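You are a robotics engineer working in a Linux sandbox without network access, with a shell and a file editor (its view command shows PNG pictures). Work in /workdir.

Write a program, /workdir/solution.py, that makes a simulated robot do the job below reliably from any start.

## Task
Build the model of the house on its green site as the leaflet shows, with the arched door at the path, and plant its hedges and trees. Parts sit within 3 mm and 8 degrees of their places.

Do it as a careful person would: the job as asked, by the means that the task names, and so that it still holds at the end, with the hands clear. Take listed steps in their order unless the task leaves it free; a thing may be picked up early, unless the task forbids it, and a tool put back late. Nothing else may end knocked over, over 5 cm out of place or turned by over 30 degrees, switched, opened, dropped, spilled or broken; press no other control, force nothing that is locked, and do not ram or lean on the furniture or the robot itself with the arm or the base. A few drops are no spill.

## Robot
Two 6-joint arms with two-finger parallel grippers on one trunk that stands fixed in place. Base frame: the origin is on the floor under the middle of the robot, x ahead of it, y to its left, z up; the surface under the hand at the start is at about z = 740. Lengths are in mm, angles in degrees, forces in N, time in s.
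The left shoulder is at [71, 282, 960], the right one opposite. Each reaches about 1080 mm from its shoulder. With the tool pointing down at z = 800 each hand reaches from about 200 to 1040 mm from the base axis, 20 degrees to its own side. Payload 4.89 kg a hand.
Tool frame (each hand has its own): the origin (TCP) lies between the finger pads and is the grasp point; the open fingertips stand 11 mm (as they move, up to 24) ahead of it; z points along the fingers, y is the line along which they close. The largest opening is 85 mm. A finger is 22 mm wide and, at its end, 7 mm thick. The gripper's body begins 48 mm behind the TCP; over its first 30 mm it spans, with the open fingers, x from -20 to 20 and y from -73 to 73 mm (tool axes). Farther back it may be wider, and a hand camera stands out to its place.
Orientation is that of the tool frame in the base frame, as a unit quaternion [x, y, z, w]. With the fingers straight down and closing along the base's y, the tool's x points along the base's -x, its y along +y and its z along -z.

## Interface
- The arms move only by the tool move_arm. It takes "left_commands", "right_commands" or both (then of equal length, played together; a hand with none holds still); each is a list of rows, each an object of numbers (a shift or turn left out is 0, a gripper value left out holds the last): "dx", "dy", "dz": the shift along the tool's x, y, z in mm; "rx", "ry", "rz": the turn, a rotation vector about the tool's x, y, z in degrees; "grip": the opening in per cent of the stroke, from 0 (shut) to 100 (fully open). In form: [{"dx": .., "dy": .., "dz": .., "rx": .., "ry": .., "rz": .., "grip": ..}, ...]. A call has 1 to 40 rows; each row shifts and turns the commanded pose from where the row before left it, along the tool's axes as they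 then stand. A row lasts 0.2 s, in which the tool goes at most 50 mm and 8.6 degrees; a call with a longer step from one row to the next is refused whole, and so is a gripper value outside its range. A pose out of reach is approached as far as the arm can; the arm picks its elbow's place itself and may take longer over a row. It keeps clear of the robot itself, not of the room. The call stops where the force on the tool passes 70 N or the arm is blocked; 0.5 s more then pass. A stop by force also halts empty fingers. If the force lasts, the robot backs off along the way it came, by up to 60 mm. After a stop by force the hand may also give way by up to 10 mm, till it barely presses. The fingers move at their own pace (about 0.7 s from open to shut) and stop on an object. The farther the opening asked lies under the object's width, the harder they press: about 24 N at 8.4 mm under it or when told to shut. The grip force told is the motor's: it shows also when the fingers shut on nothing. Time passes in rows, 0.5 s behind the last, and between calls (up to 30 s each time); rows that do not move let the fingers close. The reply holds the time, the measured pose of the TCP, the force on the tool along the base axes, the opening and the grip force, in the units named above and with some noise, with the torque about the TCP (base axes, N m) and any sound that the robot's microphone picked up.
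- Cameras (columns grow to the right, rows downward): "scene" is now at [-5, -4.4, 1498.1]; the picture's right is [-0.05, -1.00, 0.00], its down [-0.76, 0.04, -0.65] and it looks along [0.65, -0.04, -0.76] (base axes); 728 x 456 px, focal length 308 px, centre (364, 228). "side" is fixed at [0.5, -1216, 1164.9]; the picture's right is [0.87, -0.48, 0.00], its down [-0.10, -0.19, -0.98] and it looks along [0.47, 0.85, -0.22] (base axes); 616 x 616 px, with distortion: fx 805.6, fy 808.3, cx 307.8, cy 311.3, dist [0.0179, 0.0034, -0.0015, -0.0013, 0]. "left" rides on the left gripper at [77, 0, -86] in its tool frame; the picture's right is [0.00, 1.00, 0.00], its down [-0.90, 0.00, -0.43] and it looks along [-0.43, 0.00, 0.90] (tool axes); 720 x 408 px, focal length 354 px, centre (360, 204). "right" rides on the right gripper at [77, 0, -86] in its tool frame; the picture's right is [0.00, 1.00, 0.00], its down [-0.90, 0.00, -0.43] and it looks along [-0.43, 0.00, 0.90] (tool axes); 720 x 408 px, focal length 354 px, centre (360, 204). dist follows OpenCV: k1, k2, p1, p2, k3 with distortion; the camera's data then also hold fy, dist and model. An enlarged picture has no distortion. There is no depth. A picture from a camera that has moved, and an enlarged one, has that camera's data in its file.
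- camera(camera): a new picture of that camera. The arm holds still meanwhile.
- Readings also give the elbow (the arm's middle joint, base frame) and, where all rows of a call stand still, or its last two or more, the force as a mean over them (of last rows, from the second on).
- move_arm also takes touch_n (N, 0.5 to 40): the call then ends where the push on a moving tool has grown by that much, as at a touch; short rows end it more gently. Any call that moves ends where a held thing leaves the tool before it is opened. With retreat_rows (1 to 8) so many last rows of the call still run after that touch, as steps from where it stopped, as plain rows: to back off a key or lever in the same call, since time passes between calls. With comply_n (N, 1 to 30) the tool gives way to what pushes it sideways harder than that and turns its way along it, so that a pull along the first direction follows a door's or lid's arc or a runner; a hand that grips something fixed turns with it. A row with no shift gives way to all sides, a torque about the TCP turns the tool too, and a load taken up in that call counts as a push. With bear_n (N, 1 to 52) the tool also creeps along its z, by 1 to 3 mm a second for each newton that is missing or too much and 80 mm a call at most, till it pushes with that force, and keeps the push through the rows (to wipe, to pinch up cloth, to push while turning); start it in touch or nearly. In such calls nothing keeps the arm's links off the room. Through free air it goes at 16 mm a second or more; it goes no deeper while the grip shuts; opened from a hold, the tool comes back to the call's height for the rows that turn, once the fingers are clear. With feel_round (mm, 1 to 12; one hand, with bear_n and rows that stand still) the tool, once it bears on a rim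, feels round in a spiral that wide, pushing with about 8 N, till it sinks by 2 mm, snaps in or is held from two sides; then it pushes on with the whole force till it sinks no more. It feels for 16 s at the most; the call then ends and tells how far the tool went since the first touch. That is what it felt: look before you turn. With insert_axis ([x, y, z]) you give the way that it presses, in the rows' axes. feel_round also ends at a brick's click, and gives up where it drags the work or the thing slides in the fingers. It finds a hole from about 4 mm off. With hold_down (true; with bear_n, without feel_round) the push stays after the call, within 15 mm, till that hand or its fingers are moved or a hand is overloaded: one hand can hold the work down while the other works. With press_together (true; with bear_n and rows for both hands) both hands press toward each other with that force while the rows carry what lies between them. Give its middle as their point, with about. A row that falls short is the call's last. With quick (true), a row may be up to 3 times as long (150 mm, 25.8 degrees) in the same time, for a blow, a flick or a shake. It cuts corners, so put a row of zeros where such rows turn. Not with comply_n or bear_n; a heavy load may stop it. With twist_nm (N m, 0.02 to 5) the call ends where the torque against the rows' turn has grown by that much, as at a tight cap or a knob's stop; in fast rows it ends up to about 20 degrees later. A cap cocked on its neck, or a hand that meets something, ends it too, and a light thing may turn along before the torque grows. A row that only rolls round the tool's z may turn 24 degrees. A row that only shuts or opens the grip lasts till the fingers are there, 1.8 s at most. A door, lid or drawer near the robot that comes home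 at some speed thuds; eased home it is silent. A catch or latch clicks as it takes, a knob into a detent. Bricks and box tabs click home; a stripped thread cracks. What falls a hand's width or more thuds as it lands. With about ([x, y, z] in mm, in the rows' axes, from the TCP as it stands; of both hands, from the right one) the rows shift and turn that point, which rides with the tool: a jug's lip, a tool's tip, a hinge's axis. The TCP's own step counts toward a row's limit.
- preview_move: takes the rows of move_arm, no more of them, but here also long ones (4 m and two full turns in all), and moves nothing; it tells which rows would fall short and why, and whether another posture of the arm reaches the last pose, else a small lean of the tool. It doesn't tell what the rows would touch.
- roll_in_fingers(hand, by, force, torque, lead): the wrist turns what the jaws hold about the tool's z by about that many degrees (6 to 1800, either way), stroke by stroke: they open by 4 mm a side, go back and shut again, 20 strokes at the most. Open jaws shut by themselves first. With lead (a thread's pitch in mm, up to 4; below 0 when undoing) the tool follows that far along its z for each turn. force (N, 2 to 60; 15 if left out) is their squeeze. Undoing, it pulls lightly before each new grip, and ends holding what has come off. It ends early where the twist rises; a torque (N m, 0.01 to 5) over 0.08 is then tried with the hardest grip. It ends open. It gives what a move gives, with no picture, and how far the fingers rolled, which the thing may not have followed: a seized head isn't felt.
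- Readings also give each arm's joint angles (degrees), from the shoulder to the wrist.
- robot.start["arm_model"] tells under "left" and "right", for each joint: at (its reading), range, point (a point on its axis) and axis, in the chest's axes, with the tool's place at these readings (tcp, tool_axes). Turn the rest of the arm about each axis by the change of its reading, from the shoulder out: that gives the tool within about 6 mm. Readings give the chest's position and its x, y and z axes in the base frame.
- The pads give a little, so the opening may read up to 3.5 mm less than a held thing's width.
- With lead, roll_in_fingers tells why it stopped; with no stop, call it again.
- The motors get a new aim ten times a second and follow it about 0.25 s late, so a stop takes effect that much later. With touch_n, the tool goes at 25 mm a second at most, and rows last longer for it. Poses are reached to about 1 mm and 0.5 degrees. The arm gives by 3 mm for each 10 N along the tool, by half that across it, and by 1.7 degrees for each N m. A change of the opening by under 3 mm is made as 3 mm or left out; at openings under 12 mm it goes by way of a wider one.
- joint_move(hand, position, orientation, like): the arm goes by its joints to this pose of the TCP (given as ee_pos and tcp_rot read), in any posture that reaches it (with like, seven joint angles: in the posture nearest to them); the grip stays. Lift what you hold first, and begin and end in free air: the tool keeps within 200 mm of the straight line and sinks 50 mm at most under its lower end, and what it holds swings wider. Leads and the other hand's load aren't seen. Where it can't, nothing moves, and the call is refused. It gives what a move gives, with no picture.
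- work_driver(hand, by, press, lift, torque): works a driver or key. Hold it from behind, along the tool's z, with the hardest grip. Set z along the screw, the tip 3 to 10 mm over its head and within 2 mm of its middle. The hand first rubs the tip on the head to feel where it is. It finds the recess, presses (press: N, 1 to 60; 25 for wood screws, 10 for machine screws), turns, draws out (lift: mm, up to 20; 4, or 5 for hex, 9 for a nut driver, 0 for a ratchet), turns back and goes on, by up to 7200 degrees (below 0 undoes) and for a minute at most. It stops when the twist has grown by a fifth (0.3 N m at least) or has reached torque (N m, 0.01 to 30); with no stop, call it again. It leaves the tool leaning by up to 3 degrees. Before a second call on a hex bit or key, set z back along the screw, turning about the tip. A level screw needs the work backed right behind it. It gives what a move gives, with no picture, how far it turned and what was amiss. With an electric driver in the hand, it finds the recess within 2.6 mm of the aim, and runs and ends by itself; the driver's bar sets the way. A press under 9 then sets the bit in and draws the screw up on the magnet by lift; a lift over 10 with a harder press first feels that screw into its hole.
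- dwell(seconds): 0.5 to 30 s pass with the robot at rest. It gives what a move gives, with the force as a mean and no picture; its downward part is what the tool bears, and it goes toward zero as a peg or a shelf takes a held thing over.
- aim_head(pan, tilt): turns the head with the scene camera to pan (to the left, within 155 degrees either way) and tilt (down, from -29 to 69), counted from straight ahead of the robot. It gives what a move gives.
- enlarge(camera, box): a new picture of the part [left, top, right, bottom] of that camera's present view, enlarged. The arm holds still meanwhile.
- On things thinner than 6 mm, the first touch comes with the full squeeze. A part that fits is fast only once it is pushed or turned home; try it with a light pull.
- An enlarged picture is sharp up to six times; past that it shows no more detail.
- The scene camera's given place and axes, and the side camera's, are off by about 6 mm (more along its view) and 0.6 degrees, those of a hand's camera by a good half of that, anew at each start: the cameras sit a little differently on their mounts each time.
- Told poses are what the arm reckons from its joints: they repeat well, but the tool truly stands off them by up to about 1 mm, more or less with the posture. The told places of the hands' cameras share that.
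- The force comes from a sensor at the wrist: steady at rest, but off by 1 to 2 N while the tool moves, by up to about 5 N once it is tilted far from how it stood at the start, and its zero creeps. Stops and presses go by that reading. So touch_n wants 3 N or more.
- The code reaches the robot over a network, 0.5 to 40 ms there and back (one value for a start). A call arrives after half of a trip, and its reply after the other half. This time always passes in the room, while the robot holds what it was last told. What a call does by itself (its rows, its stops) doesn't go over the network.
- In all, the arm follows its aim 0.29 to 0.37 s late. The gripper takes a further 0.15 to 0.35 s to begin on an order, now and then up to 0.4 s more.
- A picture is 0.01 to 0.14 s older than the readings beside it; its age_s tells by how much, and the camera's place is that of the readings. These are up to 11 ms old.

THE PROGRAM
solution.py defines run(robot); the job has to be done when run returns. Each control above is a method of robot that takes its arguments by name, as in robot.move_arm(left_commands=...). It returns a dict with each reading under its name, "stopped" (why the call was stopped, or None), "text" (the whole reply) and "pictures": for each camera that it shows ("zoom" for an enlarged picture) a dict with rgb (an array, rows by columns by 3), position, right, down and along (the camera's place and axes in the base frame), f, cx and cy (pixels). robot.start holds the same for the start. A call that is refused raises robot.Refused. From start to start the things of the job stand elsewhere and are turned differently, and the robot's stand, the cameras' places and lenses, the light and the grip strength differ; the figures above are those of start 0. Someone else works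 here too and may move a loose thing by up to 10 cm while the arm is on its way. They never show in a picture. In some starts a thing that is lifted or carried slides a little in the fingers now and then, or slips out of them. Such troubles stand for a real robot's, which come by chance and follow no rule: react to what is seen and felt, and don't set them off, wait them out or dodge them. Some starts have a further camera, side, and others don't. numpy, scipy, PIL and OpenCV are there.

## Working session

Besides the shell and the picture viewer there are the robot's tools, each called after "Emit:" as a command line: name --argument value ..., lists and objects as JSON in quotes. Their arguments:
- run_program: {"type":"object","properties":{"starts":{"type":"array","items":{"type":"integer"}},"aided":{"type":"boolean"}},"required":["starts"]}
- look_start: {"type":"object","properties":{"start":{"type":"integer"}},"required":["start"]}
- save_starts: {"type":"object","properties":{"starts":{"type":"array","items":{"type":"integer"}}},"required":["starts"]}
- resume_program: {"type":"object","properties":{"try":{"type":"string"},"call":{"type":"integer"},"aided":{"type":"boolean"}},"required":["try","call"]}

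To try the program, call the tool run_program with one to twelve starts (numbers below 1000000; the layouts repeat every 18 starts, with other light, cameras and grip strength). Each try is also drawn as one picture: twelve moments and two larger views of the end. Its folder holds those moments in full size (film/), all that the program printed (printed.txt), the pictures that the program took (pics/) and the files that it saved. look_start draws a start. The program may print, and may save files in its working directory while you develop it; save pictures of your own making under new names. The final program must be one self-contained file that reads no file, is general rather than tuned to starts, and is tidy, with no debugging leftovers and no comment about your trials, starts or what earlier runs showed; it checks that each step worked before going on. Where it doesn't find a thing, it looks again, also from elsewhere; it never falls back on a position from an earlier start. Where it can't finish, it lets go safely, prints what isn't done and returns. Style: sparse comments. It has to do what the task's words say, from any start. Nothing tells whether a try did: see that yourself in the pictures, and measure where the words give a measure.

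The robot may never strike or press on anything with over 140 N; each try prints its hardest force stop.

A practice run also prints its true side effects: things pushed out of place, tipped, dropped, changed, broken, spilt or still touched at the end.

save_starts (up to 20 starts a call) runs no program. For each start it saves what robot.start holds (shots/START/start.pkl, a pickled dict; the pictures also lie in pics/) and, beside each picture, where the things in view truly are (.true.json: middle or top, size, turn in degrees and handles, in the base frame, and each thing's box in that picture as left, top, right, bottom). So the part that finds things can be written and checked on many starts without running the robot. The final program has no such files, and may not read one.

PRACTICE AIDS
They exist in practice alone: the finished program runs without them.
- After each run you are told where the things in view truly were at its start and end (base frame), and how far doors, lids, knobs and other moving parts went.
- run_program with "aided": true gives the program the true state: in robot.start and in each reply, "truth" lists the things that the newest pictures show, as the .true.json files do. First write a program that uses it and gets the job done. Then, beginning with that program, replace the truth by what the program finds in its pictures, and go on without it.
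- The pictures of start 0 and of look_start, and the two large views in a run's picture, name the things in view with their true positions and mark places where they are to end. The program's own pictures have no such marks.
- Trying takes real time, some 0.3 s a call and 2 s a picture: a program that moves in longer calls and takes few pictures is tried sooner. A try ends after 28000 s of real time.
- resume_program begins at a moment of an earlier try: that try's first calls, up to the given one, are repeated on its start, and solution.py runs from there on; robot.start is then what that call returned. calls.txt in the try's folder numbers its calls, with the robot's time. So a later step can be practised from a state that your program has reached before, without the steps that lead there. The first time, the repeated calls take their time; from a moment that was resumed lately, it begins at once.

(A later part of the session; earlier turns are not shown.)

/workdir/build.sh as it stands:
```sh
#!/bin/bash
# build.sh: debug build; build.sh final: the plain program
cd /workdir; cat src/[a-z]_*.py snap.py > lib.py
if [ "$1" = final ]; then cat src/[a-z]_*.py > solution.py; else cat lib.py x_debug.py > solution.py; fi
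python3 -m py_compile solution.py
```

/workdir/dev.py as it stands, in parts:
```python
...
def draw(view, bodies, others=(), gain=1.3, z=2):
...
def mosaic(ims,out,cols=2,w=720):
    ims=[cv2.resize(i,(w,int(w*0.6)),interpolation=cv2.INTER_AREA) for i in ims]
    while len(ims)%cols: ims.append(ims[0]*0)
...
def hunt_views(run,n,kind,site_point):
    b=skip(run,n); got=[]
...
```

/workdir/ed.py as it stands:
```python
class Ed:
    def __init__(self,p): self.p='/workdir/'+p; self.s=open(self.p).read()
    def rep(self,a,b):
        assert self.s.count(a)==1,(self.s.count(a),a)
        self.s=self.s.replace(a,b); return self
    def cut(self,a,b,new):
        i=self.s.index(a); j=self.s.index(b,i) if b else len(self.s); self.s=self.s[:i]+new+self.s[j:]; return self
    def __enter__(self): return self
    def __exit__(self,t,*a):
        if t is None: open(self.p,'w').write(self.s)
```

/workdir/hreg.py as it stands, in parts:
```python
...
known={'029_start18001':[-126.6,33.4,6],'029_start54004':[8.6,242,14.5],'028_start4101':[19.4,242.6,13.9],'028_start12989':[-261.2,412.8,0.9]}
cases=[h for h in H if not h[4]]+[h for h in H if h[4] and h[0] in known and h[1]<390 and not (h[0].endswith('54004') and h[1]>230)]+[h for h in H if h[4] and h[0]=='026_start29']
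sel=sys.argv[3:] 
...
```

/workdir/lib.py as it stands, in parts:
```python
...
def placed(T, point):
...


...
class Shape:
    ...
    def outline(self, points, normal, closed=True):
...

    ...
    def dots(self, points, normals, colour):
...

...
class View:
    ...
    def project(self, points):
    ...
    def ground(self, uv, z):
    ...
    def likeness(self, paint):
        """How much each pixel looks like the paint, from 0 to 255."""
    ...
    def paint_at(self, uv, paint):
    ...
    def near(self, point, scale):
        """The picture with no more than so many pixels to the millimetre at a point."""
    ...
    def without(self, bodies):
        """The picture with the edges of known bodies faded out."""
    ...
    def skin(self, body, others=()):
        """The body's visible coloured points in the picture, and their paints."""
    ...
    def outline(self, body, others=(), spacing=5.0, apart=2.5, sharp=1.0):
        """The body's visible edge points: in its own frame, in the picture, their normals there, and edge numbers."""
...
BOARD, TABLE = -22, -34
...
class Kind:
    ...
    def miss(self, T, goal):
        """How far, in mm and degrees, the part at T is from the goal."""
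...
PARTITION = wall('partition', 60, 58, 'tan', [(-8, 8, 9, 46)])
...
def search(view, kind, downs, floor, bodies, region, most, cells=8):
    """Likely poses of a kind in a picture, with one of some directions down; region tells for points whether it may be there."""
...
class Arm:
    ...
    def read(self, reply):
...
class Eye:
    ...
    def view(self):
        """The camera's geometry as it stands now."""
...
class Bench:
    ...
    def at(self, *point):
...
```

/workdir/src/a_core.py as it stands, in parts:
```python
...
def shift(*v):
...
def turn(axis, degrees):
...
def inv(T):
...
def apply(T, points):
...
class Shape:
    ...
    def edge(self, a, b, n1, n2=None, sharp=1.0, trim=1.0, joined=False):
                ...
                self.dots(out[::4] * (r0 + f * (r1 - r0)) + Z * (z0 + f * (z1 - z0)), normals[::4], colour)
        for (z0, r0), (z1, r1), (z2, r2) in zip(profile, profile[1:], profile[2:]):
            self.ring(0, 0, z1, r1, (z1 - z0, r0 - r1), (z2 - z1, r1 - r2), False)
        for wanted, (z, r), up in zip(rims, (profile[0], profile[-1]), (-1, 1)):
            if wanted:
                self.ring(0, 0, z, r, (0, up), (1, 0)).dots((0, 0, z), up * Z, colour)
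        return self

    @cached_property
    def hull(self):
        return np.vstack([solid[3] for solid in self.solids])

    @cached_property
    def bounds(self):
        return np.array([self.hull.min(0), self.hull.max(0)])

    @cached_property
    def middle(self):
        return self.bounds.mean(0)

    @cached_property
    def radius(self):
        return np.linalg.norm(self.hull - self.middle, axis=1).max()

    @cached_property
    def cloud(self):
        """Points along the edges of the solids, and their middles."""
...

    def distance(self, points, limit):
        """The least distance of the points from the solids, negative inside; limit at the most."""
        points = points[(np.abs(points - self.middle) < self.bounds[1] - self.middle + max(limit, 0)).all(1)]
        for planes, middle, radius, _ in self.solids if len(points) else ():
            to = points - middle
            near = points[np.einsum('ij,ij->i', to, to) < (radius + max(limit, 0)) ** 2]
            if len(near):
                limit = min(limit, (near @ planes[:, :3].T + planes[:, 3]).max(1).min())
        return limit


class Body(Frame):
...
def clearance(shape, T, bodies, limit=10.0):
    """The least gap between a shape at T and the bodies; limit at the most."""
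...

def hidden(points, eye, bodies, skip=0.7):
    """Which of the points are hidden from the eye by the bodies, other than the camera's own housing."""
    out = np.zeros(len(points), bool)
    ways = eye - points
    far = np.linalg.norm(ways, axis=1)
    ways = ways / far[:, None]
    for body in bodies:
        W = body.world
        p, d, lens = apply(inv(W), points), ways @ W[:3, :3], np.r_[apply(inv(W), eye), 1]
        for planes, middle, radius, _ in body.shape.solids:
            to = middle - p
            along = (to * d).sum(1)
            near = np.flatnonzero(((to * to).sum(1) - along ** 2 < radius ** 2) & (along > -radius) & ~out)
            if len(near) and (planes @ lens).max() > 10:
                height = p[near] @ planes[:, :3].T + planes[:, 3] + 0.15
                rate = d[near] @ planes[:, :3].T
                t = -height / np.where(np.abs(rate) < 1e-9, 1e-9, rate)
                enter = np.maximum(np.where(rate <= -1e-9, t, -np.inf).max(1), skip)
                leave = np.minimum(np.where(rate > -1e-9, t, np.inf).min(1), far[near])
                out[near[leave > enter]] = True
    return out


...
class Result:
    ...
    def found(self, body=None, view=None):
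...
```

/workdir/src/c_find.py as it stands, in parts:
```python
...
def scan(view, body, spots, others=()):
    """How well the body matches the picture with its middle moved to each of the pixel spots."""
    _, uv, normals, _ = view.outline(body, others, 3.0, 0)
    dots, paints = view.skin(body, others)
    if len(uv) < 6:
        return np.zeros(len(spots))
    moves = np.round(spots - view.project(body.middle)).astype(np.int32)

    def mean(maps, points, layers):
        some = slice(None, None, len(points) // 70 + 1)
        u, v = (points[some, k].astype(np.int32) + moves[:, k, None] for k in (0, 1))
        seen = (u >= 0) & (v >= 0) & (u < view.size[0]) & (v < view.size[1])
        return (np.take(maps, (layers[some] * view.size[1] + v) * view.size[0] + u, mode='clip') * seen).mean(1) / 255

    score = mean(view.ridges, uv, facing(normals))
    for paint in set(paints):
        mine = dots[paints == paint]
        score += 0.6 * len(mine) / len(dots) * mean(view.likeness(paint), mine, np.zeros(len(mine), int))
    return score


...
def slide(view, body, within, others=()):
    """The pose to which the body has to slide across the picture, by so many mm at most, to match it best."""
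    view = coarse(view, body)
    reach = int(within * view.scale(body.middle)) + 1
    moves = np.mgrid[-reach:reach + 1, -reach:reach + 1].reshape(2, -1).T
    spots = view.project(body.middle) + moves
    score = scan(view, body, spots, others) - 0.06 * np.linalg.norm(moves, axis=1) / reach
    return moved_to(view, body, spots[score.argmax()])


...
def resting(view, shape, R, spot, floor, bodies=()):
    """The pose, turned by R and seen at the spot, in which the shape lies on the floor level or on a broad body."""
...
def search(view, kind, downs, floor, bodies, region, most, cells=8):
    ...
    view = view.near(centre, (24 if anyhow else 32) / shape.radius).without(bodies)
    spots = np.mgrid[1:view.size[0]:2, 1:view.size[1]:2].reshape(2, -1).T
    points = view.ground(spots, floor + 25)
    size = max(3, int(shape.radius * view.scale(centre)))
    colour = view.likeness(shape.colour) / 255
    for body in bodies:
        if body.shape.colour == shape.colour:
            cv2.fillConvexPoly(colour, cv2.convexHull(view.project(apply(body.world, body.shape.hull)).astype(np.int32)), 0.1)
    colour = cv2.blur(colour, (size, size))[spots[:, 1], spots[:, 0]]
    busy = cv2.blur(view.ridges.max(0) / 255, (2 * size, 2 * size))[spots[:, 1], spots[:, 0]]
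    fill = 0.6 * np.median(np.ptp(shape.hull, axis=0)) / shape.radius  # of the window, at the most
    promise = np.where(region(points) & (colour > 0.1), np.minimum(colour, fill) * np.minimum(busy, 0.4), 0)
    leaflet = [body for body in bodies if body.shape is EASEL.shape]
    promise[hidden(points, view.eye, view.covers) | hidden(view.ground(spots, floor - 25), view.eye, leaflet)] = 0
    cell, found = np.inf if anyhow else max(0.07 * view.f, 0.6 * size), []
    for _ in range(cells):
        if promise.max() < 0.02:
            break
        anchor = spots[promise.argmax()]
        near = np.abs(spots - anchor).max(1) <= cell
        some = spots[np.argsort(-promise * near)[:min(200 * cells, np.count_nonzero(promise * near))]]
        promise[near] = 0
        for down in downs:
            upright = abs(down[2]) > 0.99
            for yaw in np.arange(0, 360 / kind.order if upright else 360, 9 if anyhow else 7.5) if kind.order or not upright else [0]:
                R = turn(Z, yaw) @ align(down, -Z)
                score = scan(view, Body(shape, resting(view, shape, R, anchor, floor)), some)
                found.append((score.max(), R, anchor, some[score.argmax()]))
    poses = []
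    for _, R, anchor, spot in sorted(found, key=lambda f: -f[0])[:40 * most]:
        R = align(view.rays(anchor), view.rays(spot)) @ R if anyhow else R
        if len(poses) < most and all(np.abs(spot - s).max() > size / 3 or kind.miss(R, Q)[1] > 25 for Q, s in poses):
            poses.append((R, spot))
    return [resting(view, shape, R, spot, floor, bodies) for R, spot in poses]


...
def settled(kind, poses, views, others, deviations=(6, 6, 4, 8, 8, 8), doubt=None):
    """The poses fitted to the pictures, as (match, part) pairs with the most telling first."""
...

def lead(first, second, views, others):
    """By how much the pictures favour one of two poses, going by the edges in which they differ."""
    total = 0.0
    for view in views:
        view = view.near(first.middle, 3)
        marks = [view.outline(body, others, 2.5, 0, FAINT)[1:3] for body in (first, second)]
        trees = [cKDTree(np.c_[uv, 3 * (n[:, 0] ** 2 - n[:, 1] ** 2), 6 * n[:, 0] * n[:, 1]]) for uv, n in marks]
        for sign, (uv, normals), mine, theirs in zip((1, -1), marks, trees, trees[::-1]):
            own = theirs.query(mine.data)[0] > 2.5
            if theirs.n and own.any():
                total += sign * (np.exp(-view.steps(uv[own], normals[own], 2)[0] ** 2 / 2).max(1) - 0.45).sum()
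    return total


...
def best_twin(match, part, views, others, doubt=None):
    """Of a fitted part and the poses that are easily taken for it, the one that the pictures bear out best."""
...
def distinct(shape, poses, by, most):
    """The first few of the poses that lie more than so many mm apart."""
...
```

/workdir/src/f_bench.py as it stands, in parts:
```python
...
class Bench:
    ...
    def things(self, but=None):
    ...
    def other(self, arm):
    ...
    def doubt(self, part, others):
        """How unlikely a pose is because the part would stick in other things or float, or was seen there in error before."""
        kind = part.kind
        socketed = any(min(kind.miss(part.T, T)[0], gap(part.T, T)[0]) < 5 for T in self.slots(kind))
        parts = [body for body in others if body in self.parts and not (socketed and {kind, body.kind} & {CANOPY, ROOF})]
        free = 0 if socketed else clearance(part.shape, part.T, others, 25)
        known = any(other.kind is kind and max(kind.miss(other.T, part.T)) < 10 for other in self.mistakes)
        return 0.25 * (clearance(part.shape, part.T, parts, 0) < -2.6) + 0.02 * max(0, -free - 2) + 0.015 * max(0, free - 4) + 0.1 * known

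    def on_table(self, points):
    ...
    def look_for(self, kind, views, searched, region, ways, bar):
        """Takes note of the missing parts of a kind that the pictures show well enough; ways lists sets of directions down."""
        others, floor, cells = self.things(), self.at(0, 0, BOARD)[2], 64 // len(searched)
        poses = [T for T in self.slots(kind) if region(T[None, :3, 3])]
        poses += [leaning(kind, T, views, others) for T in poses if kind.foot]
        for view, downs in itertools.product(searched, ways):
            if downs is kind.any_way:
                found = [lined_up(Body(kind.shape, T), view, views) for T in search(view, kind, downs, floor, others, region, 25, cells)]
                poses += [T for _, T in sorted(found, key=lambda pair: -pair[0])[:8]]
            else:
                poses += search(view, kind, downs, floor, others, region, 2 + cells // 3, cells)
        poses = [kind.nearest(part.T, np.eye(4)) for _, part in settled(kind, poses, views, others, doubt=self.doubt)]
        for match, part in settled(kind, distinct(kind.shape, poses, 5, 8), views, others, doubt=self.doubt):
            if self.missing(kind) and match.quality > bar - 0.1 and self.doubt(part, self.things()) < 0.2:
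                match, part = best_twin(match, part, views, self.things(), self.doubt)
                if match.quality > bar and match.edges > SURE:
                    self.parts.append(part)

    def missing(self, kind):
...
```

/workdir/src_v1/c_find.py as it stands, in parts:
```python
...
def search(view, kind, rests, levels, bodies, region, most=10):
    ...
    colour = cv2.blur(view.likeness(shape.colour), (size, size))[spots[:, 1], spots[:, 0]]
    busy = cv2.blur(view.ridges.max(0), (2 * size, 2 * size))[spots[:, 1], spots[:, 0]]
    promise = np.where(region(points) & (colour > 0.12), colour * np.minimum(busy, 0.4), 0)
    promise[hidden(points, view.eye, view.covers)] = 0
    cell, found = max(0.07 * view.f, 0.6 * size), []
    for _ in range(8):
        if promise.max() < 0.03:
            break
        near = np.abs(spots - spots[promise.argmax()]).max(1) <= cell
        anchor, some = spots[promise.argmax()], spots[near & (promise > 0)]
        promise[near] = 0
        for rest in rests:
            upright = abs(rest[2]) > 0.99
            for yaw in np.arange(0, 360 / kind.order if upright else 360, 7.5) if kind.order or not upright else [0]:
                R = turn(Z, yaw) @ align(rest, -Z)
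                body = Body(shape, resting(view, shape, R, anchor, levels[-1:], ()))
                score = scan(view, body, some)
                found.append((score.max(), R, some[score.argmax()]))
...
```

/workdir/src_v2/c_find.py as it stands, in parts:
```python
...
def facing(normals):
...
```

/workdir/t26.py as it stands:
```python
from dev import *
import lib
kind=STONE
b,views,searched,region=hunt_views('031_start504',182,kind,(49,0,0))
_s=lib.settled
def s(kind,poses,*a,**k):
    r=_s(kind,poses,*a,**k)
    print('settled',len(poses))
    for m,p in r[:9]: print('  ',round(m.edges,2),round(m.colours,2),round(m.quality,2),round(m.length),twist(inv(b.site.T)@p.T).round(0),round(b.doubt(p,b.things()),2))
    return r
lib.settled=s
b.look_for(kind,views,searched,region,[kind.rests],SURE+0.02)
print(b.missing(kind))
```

```bash
cd /workdir && rm -rf src_v3 && cp -r src src_v3 && python3 - <<'E'
from ed import Ed
with Ed('src/a_core.py') as e:
    e.rep('''    def distance(self, points, limit):
        """The least distance''','''    @cached_property
    def core(self):
        """Points spread evenly through the solids."""
        points = np.random.default_rng(0).uniform(*self.bounds, (3000, 3))
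        return points[self.holds(points)][:500]

    def holds(self, points):
        return np.any([(points @ planes[:, :3].T + planes[:, 3]).max(1) < 0 for planes, *_ in self.solids], 0)

    def distance(self, points, limit):
        """The least distance''')
    e.rep('''def hidden(points, eye''','''def overlap(a, b):
    """The share of the smaller of two bodies that lies inside the other."""
    if np.linalg.norm(a.middle - b.middle) > a.shape.radius + b.shape.radius:
        return 0.0
    return max(q.shape.holds(apply(inv(q.world) @ p.world, p.shape.core)).mean() for p, q in ((a, b), (b, a)))


def hidden(points, eye''')
with Ed('src/f_bench.py') as e:
    e.rep('''        known = any(other.kind is kind and max(kind.miss(other.T, part.T)) < 10 for other in self.mistakes)
        return 0.25 * (clearance(part.shape, part.T, parts, 0) < -2.6) + 0.02 * max(0, -free - 2) + 0.015 * max(0, free - 4) + 0.1 * known
''','''        known = sum(other.kind is kind and max(kind.miss(other.T, part.T)) < 15 for other in self.mistakes)
        stuck = min(0.3, 2.5 * sum(overlap(part, other) for other in parts))
        return stuck + 0.02 * max(0, -free - 2) + 0.015 * max(0, free - 4) + 0.1 * known
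''')
    e.rep('''        for match, part in settled(kind, distinct(kind.shape, poses, 5, 8), views, others, doubt=self.doubt):
            if self.missing(kind) and match.quality > bar - 0.1 and self.doubt(part, self.things()) < 0.2:
                match, part = best_twin(match, part, views, self.things(), self.doubt)
''','''        pairs = settled(kind, distinct(kind.shape, poses, 5, 8), views, others, doubt=self.doubt)
        pairs[:2] = [shaken(*pair, views, others, self.doubt) for pair in pairs[:2]]
        for match, part in sorted(pairs, key=lambda pair: -pair[0].evidence):
            if self.missing(kind) and match.quality > bar - 0.1 and self.doubt(part, self.things()) < 0.2:
                match, part = best_twin(match, part, views, self.things(), self.doubt)
''')
with Ed('src/c_find.py') as e:
    e.rep('''def lead(first, second''','''def shaken(match, part, views, others, doubt):
    """A middling fit tried anew from round about, in case it has caught on a wrong edge."""
    for _ in range(2):
        if 0.55 < match.quality < 0.85:
            poses = [shift(part.middle) @ turn(axis, by) @ shift(-part.middle) @ part.T for axis in (X, Y, Z) for by in (-7, 7)]
            poses += [shift(axis * by) @ part.T for axis in (X, Y, Z) for by in (-5, 5)]
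            best = settled(part.kind, poses, views, others, doubt=doubt)[0]
            if best[0].quality < match.quality + 0.02:
                break
            match, part = best
    return match, part


def lead(first, second''')
    e.rep('''    colour = cv2.blur(colour, (size, size))[spots[:, 1], spots[:, 0]]
''','''    colour, round_it = (cv2.blur(colour, (k * size, k * size))[spots[:, 1], spots[:, 0]] for k in (1, 4))
''')
    e.rep('''        some = spots[np.argsort(-promise * near)[:min(200 * cells, np.count_nonzero(promise * near))]]
''','''        some = np.argsort(-promise * near)[:min(200 * cells, np.count_nonzero(promise * near))]
''')
    e.rep('''                score = scan(view, Body(shape, resting(view, shape, R, anchor, floor)), some)
                found.append((score.max(), R, anchor, some[score.argmax()]))
''','''                score = scan(view, Body(shape, resting(view, shape, R, anchor, floor)), spots[some]) - 0.5 * round_it[some]
                found.append((score.max(), R, anchor, spots[some[score.argmax()]]))
''')
E
./build.sh; python3 t26.py | tail -32; python3 t23.py | tail -9
```

```text
   0.92 0.56 0.81 697 [49. 20. -0. -0. -0. 74.] 0.0
   0.92 0.56 0.81 697 [49. 20. -0. -0. -0. 74.] 0.0
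   0.92 0.56 0.81 697 [49. 20. -0. -0. -0. 74.] 0.0
   0.92 0.56 0.81 697 [49. 20. -0. -0. -0. 74.] 0.0
   0.92 0.56 0.81 697 [49. 20. -0. -0. -0. 74.] 0.0
   0.92 0.56 0.81 695 [49. 20. -0. -0. -0. 74.] 0.0
   0.92 0.56 0.81 692 [49. 20. -0. -0. -0. 74.] 0.0
   0.85 0.56 0.76 704 [47. 19.  2. -2.  1. 72.] 0.0
   0.86 0.59 0.72 606 [52. 21. -2.  1. -2. 76.] 0.06
settled 12
   0.92 0.56 0.81 697 [49. 20. -0. -0. -0. 74.] 0.0
   0.92 0.56 0.81 695 [49. 20. -0. -0. -0. 74.] 0.0
   0.9 0.56 0.8 705 [49. 20.  1. -2. -1. 73.] 0.0
   0.85 0.57 0.77 701 [48. 21.  1.  0. -2. 75.] 0.0
   0.82 0.55 0.73 708 [48. 20.  3. -3. -2. 73.] 0.0
   0.74 0.55 0.67 687 [49. 21.  2. -2. -5. 72.] 0.01
   0.69 0.55 0.64 660 [47. 17.  2. -6.  0. 75.] 0.01
   0.66 0.52 0.61 708 [49. 19. -0. -5. -4. 74.] 0.0
   0.65 0.52 0.61 710 [49. 19. -0. -5. -4. 73.] 0.0
settled 12
   0.92 0.56 0.81 700 [49. 20. -0. -0. -0. 74.] 0.0
   0.92 0.56 0.81 697 [49. 20. -0. -0. -0. 74.] 0.0
   0.92 0.56 0.81 697 [49. 20. -0. -0. -0. 74.] 0.0
   0.92 0.56 0.81 697 [49. 20. -0. -0. -0. 74.] 0.0
   0.92 0.56 0.81 697 [49. 20. -0. -0. -0. 74.] 0.0
   0.92 0.56 0.81 695 [49. 20. -0. -0. -0. 74.] 0.0
   0.92 0.56 0.81 695 [49. 20. -0. -0. -0. 74.] 0.0
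   0.85 0.56 0.76 709 [47. 19.  2. -2.  1. 72.] 0.0
   0.86 0.58 0.72 602 [52. 21. -2.  1. -3. 76.] 0.06
settled 1
   0.85 0.55 0.76 687 [ 49.  20.  66. 144. 108.   1.] 0.0
0
-1 0.9545835860117242 0.8826305743536352 0.9329976825142975 0.24249678852348017 [-89.81 355.96 -21.04 -18.87  19.08 -88.6 ] -2.8748394261740096
29 [(np.str_('dark'), np.float64(1.0)), (np.str_('tan'), np.float64(0.84))]
7 [(np.str_('tan'), np.float64(0.96))]
27 [(np.str_('tan'), np.float64(0.83))]
22 [(np.str_('dark'), np.float64(0.94)), (np.str_('tan'), np.float64(0.98))]
28 [(np.str_('dark'), np.float64(0.95)), (np.str_('tan'), np.float64(0.87))]
[(230, 128), (249, 68), (260, 126), (251, 59), (252, 74), (235, 92), (235, 118), (244, 125), (83, 128), (250, 79), (227, 67), (252, 124), (197, 116), (229, 102), (232, 129), (231, 73), (74, 122), (161, 81), (184, 98), (197, 127), (229, 74), (229, 67), (229, 70), (233, 129), (161, 90)] 11.452420473098755
[(195, 138), (191, 58), (192, 152), (200, 13), (191, 122), (191, 12), (194, 105), (191, 61), (198, 125), (191, 103), (14, 89), (197, 79), (186, 24), (201, 164), (207, 86), (186, 128), (190, 139), (186, 24), (197, 152), (209, 147), (17, 142), (2, 16), (13, 110), (207, 25), (212, 44)] 25.436767578125
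[(182, 165), (181, 158), (188, 101), (181, 27), (182, 17), (184, 8), (179, 108), (181, 118), (182, 56), (185, 48), (186, 64), (181, 52), (180, 129), (188, 76), (181, 44), (183, 26), (177, 19), (177, 74), (176, 175), (174, 136), (27, 140), (174, 47), (175, 74), (167, 159), (174, 28)] 39.253525495529175
```

```bash
cd /workdir && python3 - <<'E'
from ed import Ed
with Ed('src/f_bench.py') as e:
    e.rep("stuck = min(0.3, 2.5 * sum(overlap(part, other) for other in parts))","stuck = min(0.3, sum(overlap(part, other) for other in parts))")
with Ed('src/c_find.py') as e:
    e.rep('''    score = mean(view.ridges, uv, facing(normals))
    for paint in set(paints):
        mine = dots[paints == paint]
        score += 0.6 * len(mine) / len(dots) * mean(view.likeness(paint), mine, np.zeros(len(mine), int))
    return score
''','''    score, (names, counts) = mean(view.ridges, uv, facing(normals)), np.unique(paints, return_counts=True)
    for paint, count in zip(names, counts):
        score += 0.6 * count ** 0.2 / (counts ** 0.2).sum() * mean(view.likeness(paint), dots[paints == paint], np.zeros(count, int))
    return score
''')
E
./build.sh; python3 t23.py | tail -9; cat hset.py
```

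```text
-1 0.9545835860117242 0.8826305743536353 0.9329976825142976 0.10749678852348019 [-89.81 355.96 -21.04 -18.87  19.08 -88.6 ] -2.8748394261740096
29 [(np.str_('tan'), np.float64(0.84)), (np.str_('dark'), np.float64(1.0))]
7 [(np.str_('tan'), np.float64(0.96))]
27 [(np.str_('tan'), np.float64(0.83))]
22 [(np.str_('tan'), np.float64(0.98)), (np.str_('dark'), np.float64(0.94))]
28 [(np.str_('tan'), np.float64(0.87)), (np.str_('dark'), np.float64(0.95))]
[(230, 128), (249, 68), (260, 126), (251, 59), (252, 74), (235, 92), (235, 118), (244, 125), (83, 128), (250, 79), (227, 67), (252, 124), (197, 116), (229, 102), (232, 129), (231, 73), (74, 122), (161, 81), (184, 98), (197, 127), (229, 74), (229, 67), (229, 70), (233, 129), (161, 90)] 11.065192699432373
[(195, 138), (191, 58), (192, 152), (200, 13), (191, 122), (191, 12), (194, 105), (191, 61), (198, 125), (191, 103), (14, 89), (197, 79), (186, 24), (201, 164), (207, 86), (186, 128), (190, 139), (186, 24), (197, 152), (209, 147), (17, 142), (13, 110), (2, 16), (207, 25), (212, 44)] 25.838661193847656
[(182, 165), (181, 158), (188, 101), (181, 27), (182, 17), (184, 8), (179, 108), (181, 118), (182, 56), (185, 48), (186, 64), (181, 52), (180, 129), (188, 76), (181, 44), (183, 26), (177, 19), (177, 74), (176, 175), (174, 136), (27, 140), (174, 47), (175, 74), (167, 159), (174, 28)] 40.47189259529114
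import re,glob,pickle
out=[]
for run in sorted(glob.glob('runs/02[3-9]*')):
    try: L=open(run+'/log.txt').read().split('\n')
    except: continue
    hs=sorted(int(f.split('/')[-1].split('_')[0]) for f in glob.glob(run+'/o/*_hunt.pkl'))
    seen=0
    for l in L:
        m=re.match(r'\[(\d+)\] HUNT \S+ (.*?) missing (\d)(.*)',l)
        if m:
            n=int(m[1]); h=[x for x in hs if x<n]
            if not h: continue
            pos=re.search(r'array\(\[(.*?)\]\), (\d+)',m[4])
            out.append((run[5:],h[-1],n,m[2],int(m[3]),[float(x) for x in pos[1].split(',')] if pos else None,int(pos[2]) if pos else None))
pickle.dump(out,open('hset.pkl','wb'))
from collections import Counter
print(len(out),Counter((o[0],o[3]) for o in out if o[4]).most_common())
print([(o[0][:3]+'/'+o[0][9:],o[1],o[3]) for o in out if not o[4]])
```

```bash
cd /workdir && python3 - <<'E'
from ed import Ed
with Ed('src/c_find.py') as e:
    e.rep('''np.zeros(count, int))
    return score
''','''np.zeros(count, int))
    return (score - 0.5) * len(uv) / (len(uv) + 25)
''')
    e.rep('''    """How well the body matches the picture with its middle moved to each of the pixel spots."""''','''    """How well the body matches the picture with its middle moved to each of the pixel spots; few edges tell little."""''')
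    e.rep("spots[some]) - 0.5 * round_it[some]","spots[some]) - 0.4 * round_it[some]")
    e.rep("score = scan(view, body, spots, others) - 0.06 * np","score = scan(view, body, spots, others) - 0.045 * np")
E
./build.sh; python3 t23.py | tail -3
```

```text
[(230, 128), (249, 68), (260, 126), (252, 74), (251, 59), (244, 125), (83, 128), (295, 85), (229, 88), (235, 118), (232, 79), (252, 124), (197, 116), (74, 122), (235, 110), (232, 129), (231, 73), (231, 84), (184, 98), (227, 67), (187, 128), (161, 90), (233, 129), (161, 81), (229, 74)] 10.987098932266235
[(195, 138), (192, 152), (191, 58), (191, 61), (198, 125), (191, 122), (191, 103), (191, 12), (194, 105), (191, 18), (186, 24), (14, 89), (186, 128), (197, 79), (201, 164), (190, 139), (207, 86), (209, 147), (197, 152), (196, 25), (212, 44), (207, 116), (20, 143), (207, 25), (2, 10)] 26.274466514587402
[(181, 158), (188, 101), (182, 165), (181, 27), (184, 8), (179, 108), (182, 17), (185, 48), (181, 101), (188, 76), (181, 44), (179, 124), (177, 19), (177, 74), (174, 70), (176, 175), (183, 26), (27, 140), (175, 74), (186, 64), (178, 51), (167, 159), (181, 152), (4, 127), (183, 55)] 40.05339241027832
```

```bash
cd /workdir && cat > t27.py <<'E'
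from dev import *
b,views,searched,region=hunt_views('031_start503',54,PARTITION,(-84,290.7,0))
others=b.things(); kind=PARTITION
t=[t for t in b.robot.R[63]['truth'] if t['name']=='partition'][0]
R=turn(Z,t['yaw'])@turn(X,-t['tilt']); T=placed(R,t['centre']-apply(R,PARTITION.shape.middle))
m,best=settled(PARTITION,[T],views,others)[0]
floor=b.at(0,0,BOARD)[2]; ims=[]
for v in searched:
    P=search(v,kind,kind.any_way,floor,others,region,25,21)
    s=v.near(v.ground(v.size/2,floor),24/kind.shape.radius).without(others)
    def info(T):
        B=Body(kind.shape,T); d,p=s.skin(B)
        return (round(scan(s,B,s.project(B.middle)[None])[0],2),len(s.outline(B,(),3.0,0)[0]),[(str(c),int((p==c).sum()),round(float(s.paint_at(d[p==c],c).mean()),2)) for c in set(p)])
    print('true',info(best.T)); 
    for T in P[:4]: print('  ',info(T))
    ims.append(draw(v,[Body(kind.shape,T) for T in P[:5]]))
mosaic(ims,'v/b.jpg',2,900)
E
python3 t27.py
```

```text
true (np.float64(0.45), 87, [('tan', 33, 0.92), ('dark', 2, 1.0)])
   (np.float64(0.19), 44, [])
   (np.float64(0.25), 23, [('tan', 3, 0.28)])
   (np.float64(0.22), 20, [])
   (np.float64(0.46), 50, [('tan', 12, 0.59)])
true (np.float64(0.52), 88, [('tan', 26, 0.98), ('dark', 2, 0.94)])
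   (np.float64(0.74), 86, [('tan', 7, 0.97)])
   (np.float64(0.74), 78, [('tan', 7, 0.98)])
   (np.float64(0.75), 82, [('tan', 14, 0.99)])
   (np.float64(0.75), 81, [('tan', 14, 0.95)])
true (np.float64(0.64), 91, [('tan', 33, 0.94), ('dark', 2, 0.98)])
   (np.float64(0.76), 80, [('tan', 7, 0.94)])
   (np.float64(0.78), 89, [('tan', 7, 0.97)])
   (np.float64(0.72), 65, [('tan', 7, 0.92)])
   (np.float64(0.77), 81, [('tan', 14, 0.95)])
```

View /workdir/v/b.jpg

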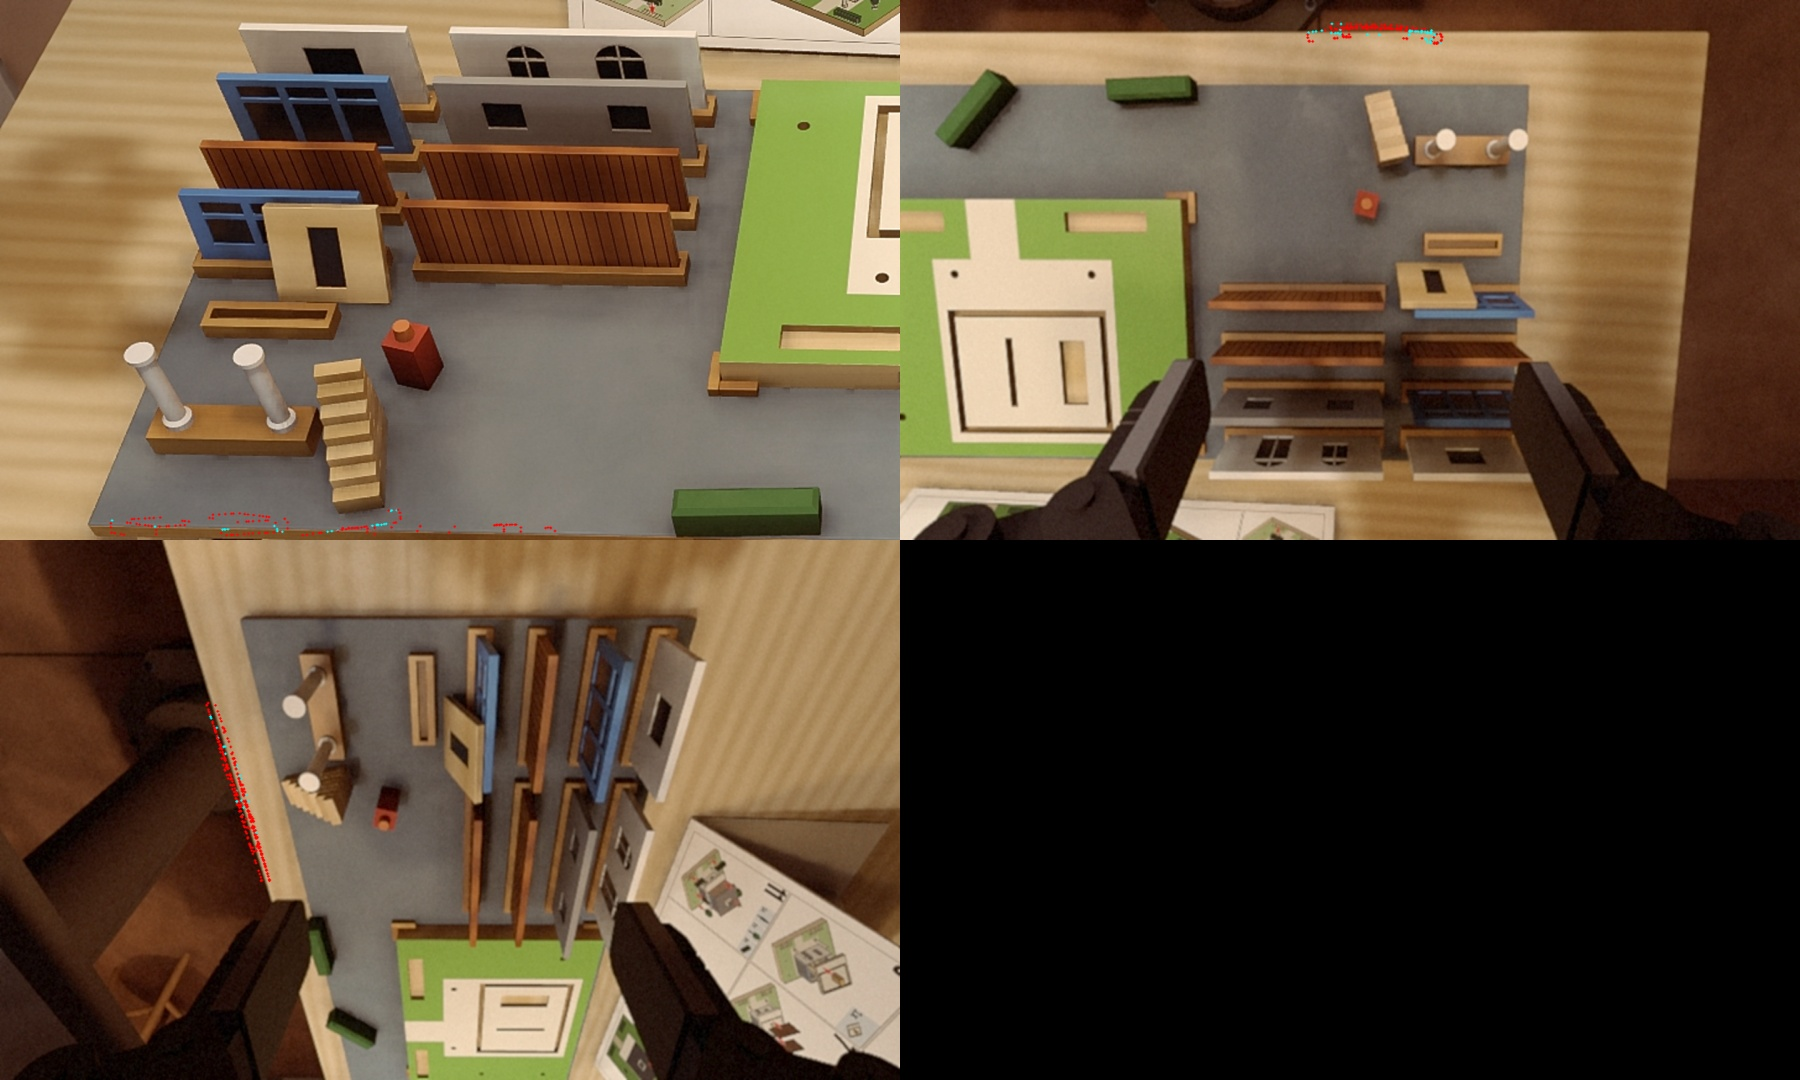

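```bash
cd /workdir && python3 - <<'E'
from ed import Ed
with Ed('src/c_find.py') as e:
    e.rep('''    return (score - 0.5) * len(uv) / (len(uv) + 25)
''','''    area = cv2.contourArea(cv2.convexHull(uv.astype(np.float32)))
    return (score - 0.5) * area / (area + 200)
''')
    e.rep("few edges tell little","a thin outline tells little")
    e.rep('''        anchor = spots[promise.argmax()]
        near = np.abs(spots - anchor).max(1) <= cell
''','''        near = np.abs(spots - spots[promise.argmax()]).max(1) <= cell
''')
    e.rep('''        promise[near] = 0
''','''        anchor, promise[near] = np.clip(spots[some].mean(0), 0.8 * size, view.size - 0.8 * size), 0
''')
    e.rep("spots[some]) - 0.4 * round_it[some]","spots[some]) - 0.3 * round_it[some]")
E
./build.sh; python3 t23.py | tail -3
```

```text
[(5, 55), (5, 145), (5, 145), (4, 82), (4, 175), (236, 74), (5, 14), (5, 26), (5, 28), (10, 115), (10, 148), (232, 120), (5, 41), (10, 139), (3, 57), (10, 51), (5, 108), (249, 125), (5, 176), (235, 79), (240, 74), (232, 135), (235, 82), (232, 53), (232, 94)] 12.989900827407837
[(194, 126), (199, 126), (204, 49), (196, 37), (2, 175), (196, 37), (203, 26), (194, 114), (194, 156), (194, 66), (194, 25), (2, 124), (7, 17), (205, 153), (208, 151), (2, 59), (4, 17), (7, 90), (203, 102), (13, 93), (209, 123), (186, 140), (194, 96), (204, 163), (192, 70)] 28.23700499534607
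[(181, 167), (178, 108), (179, 90), (179, 149), (179, 31), (177, 60), (180, 122), (179, 18), (173, 137), (182, 61), (181, 51), (180, 166), (182, 45), (3, 174), (188, 12), (173, 134), (172, 47), (188, 120), (27, 140), (185, 14), (173, 61), (3, 6), (45, 64), (177, 175), (10, 71)] 42.74088668823242
```

```bash
cd /workdir && sed -i "s#glob.glob('runs/02\[3-9\]\*')#glob.glob('runs/02[3-9]*')+glob.glob('runs/031*')#" hset.py && python3 hset.py | cut -c1-1500 && python3 - <<'E'
import re
s=open('hreg.py').read()
s=s.replace("cases=[h for h in H if not h[4]]+","known.update({'031_start503':[-78,356,5],'031_start504':[49,20,33]})\nH=[h for h in H if not (h[0]=='031_start503' and h[1]>60) and not (h[0]=='031_start504' and h[1]>190)]\ncases=[h for h in H if not h[4]]+")
open('hreg.py','w').write(s)
E
mkdir -p reg && cp lib.py dev.py tools.py hreg.py hset.pkl reg/ && ln -sfn ../runs reg/runs && cd reg && (nohup python3 hreg.py 0 2 > ../h0.txt 2>&1 &) ; (cd /workdir/reg; nohup python3 hreg.py 1 2 > ../h1.txt 2>&1 &) ; sleep 1; echo started
```

```text
288 [(('026_start34', 'long slatted wall'), 91), (('029_start18001', 'column'), 27), (('029_start54004', 'stone wall'), 23), (('031_start504', 'arched wall'), 23), (('031_start503', 'partition'), 16), (('028_start12989', 'staircase'), 3), (('026_start29', 'short slatted wall'), 1), (('026_start34', 'roof'), 1), (('026_start34', 'short slatted wall'), 1), (('026_start34', 'low glazed wall'), 1), (('028_start4101', 'stone wall'), 1), (('031_start504', 'stone wall'), 1), (('031_start505', 'staircase'), 1)]
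[('023/13', 534, 'round tree'), ('023/13', 561, 'round tree'), ('023/13', 648, 'hedge'), ('023/15', 53, 'partition'), ('023/15', 525, 'chimney'), ('023/17', 488, 'roof'), ('023/8', 286, 'canopy floor'), ('023/8', 490, 'roof'), ('023/8', 601, 'round tree'), ('025/18', 169, 'tall glazed wall'), ('025/21', 255, 'column'), ('025/21', 432, 'low glazed wall'), ('025/21', 663, 'hedge'), ('025/22', 450, 'roof'), ('025/25', 201, 'short white wall'), ('025/25', 220, 'short white wall'), ('025/27', 297, 'canopy floor'), ('025/27', 649, 'hedge'), ('026/20001', 381, 'low glazed wall'), ('026/20001', 405, 'low glazed wall'), ('026/30', 349, 'long slatted wall'), ('026/30', 476, 'roof'), ('026/34', 112, 'stone wall'), ('027/34', 556, 'roof'), ('028/1000', 54, 'partition'), ('028/1000', 251, 'short white wall'), ('028/1000', 619, 'round tree'), ('028/1000', 650, 'round tree'), ('028/11878', 580, 'round tree'), ('028/12989', 107, 'staircase'), ('028/14100', 54, 'partition'), ('028/4101', 130, 'stone wall'), ('028/8545', 305, 'canopy floor'), ('028/9656', 85, 'staircase'), ('029/18001', 532, 'column'), ('029/54004', 88, 'staircase'), ('029/72007', 140, 'arched wall'), ('031/501', 54, 'partition'), ('031/501', 110, 'staircase'), ('031/501', 138, 'stone wall'), ('031/501', 323, 'column'), ('031/501', 454, 'long slatted wall'), ('031/501', 549, 'short slatted wall'), ('031/501', 612, 'roof'), ('031/501', 750, 'hedge'), ('031/501', 813, 'hedge'), ('031/502', 85, 'staircase'), ('031/502', 200, 'tal
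started
```

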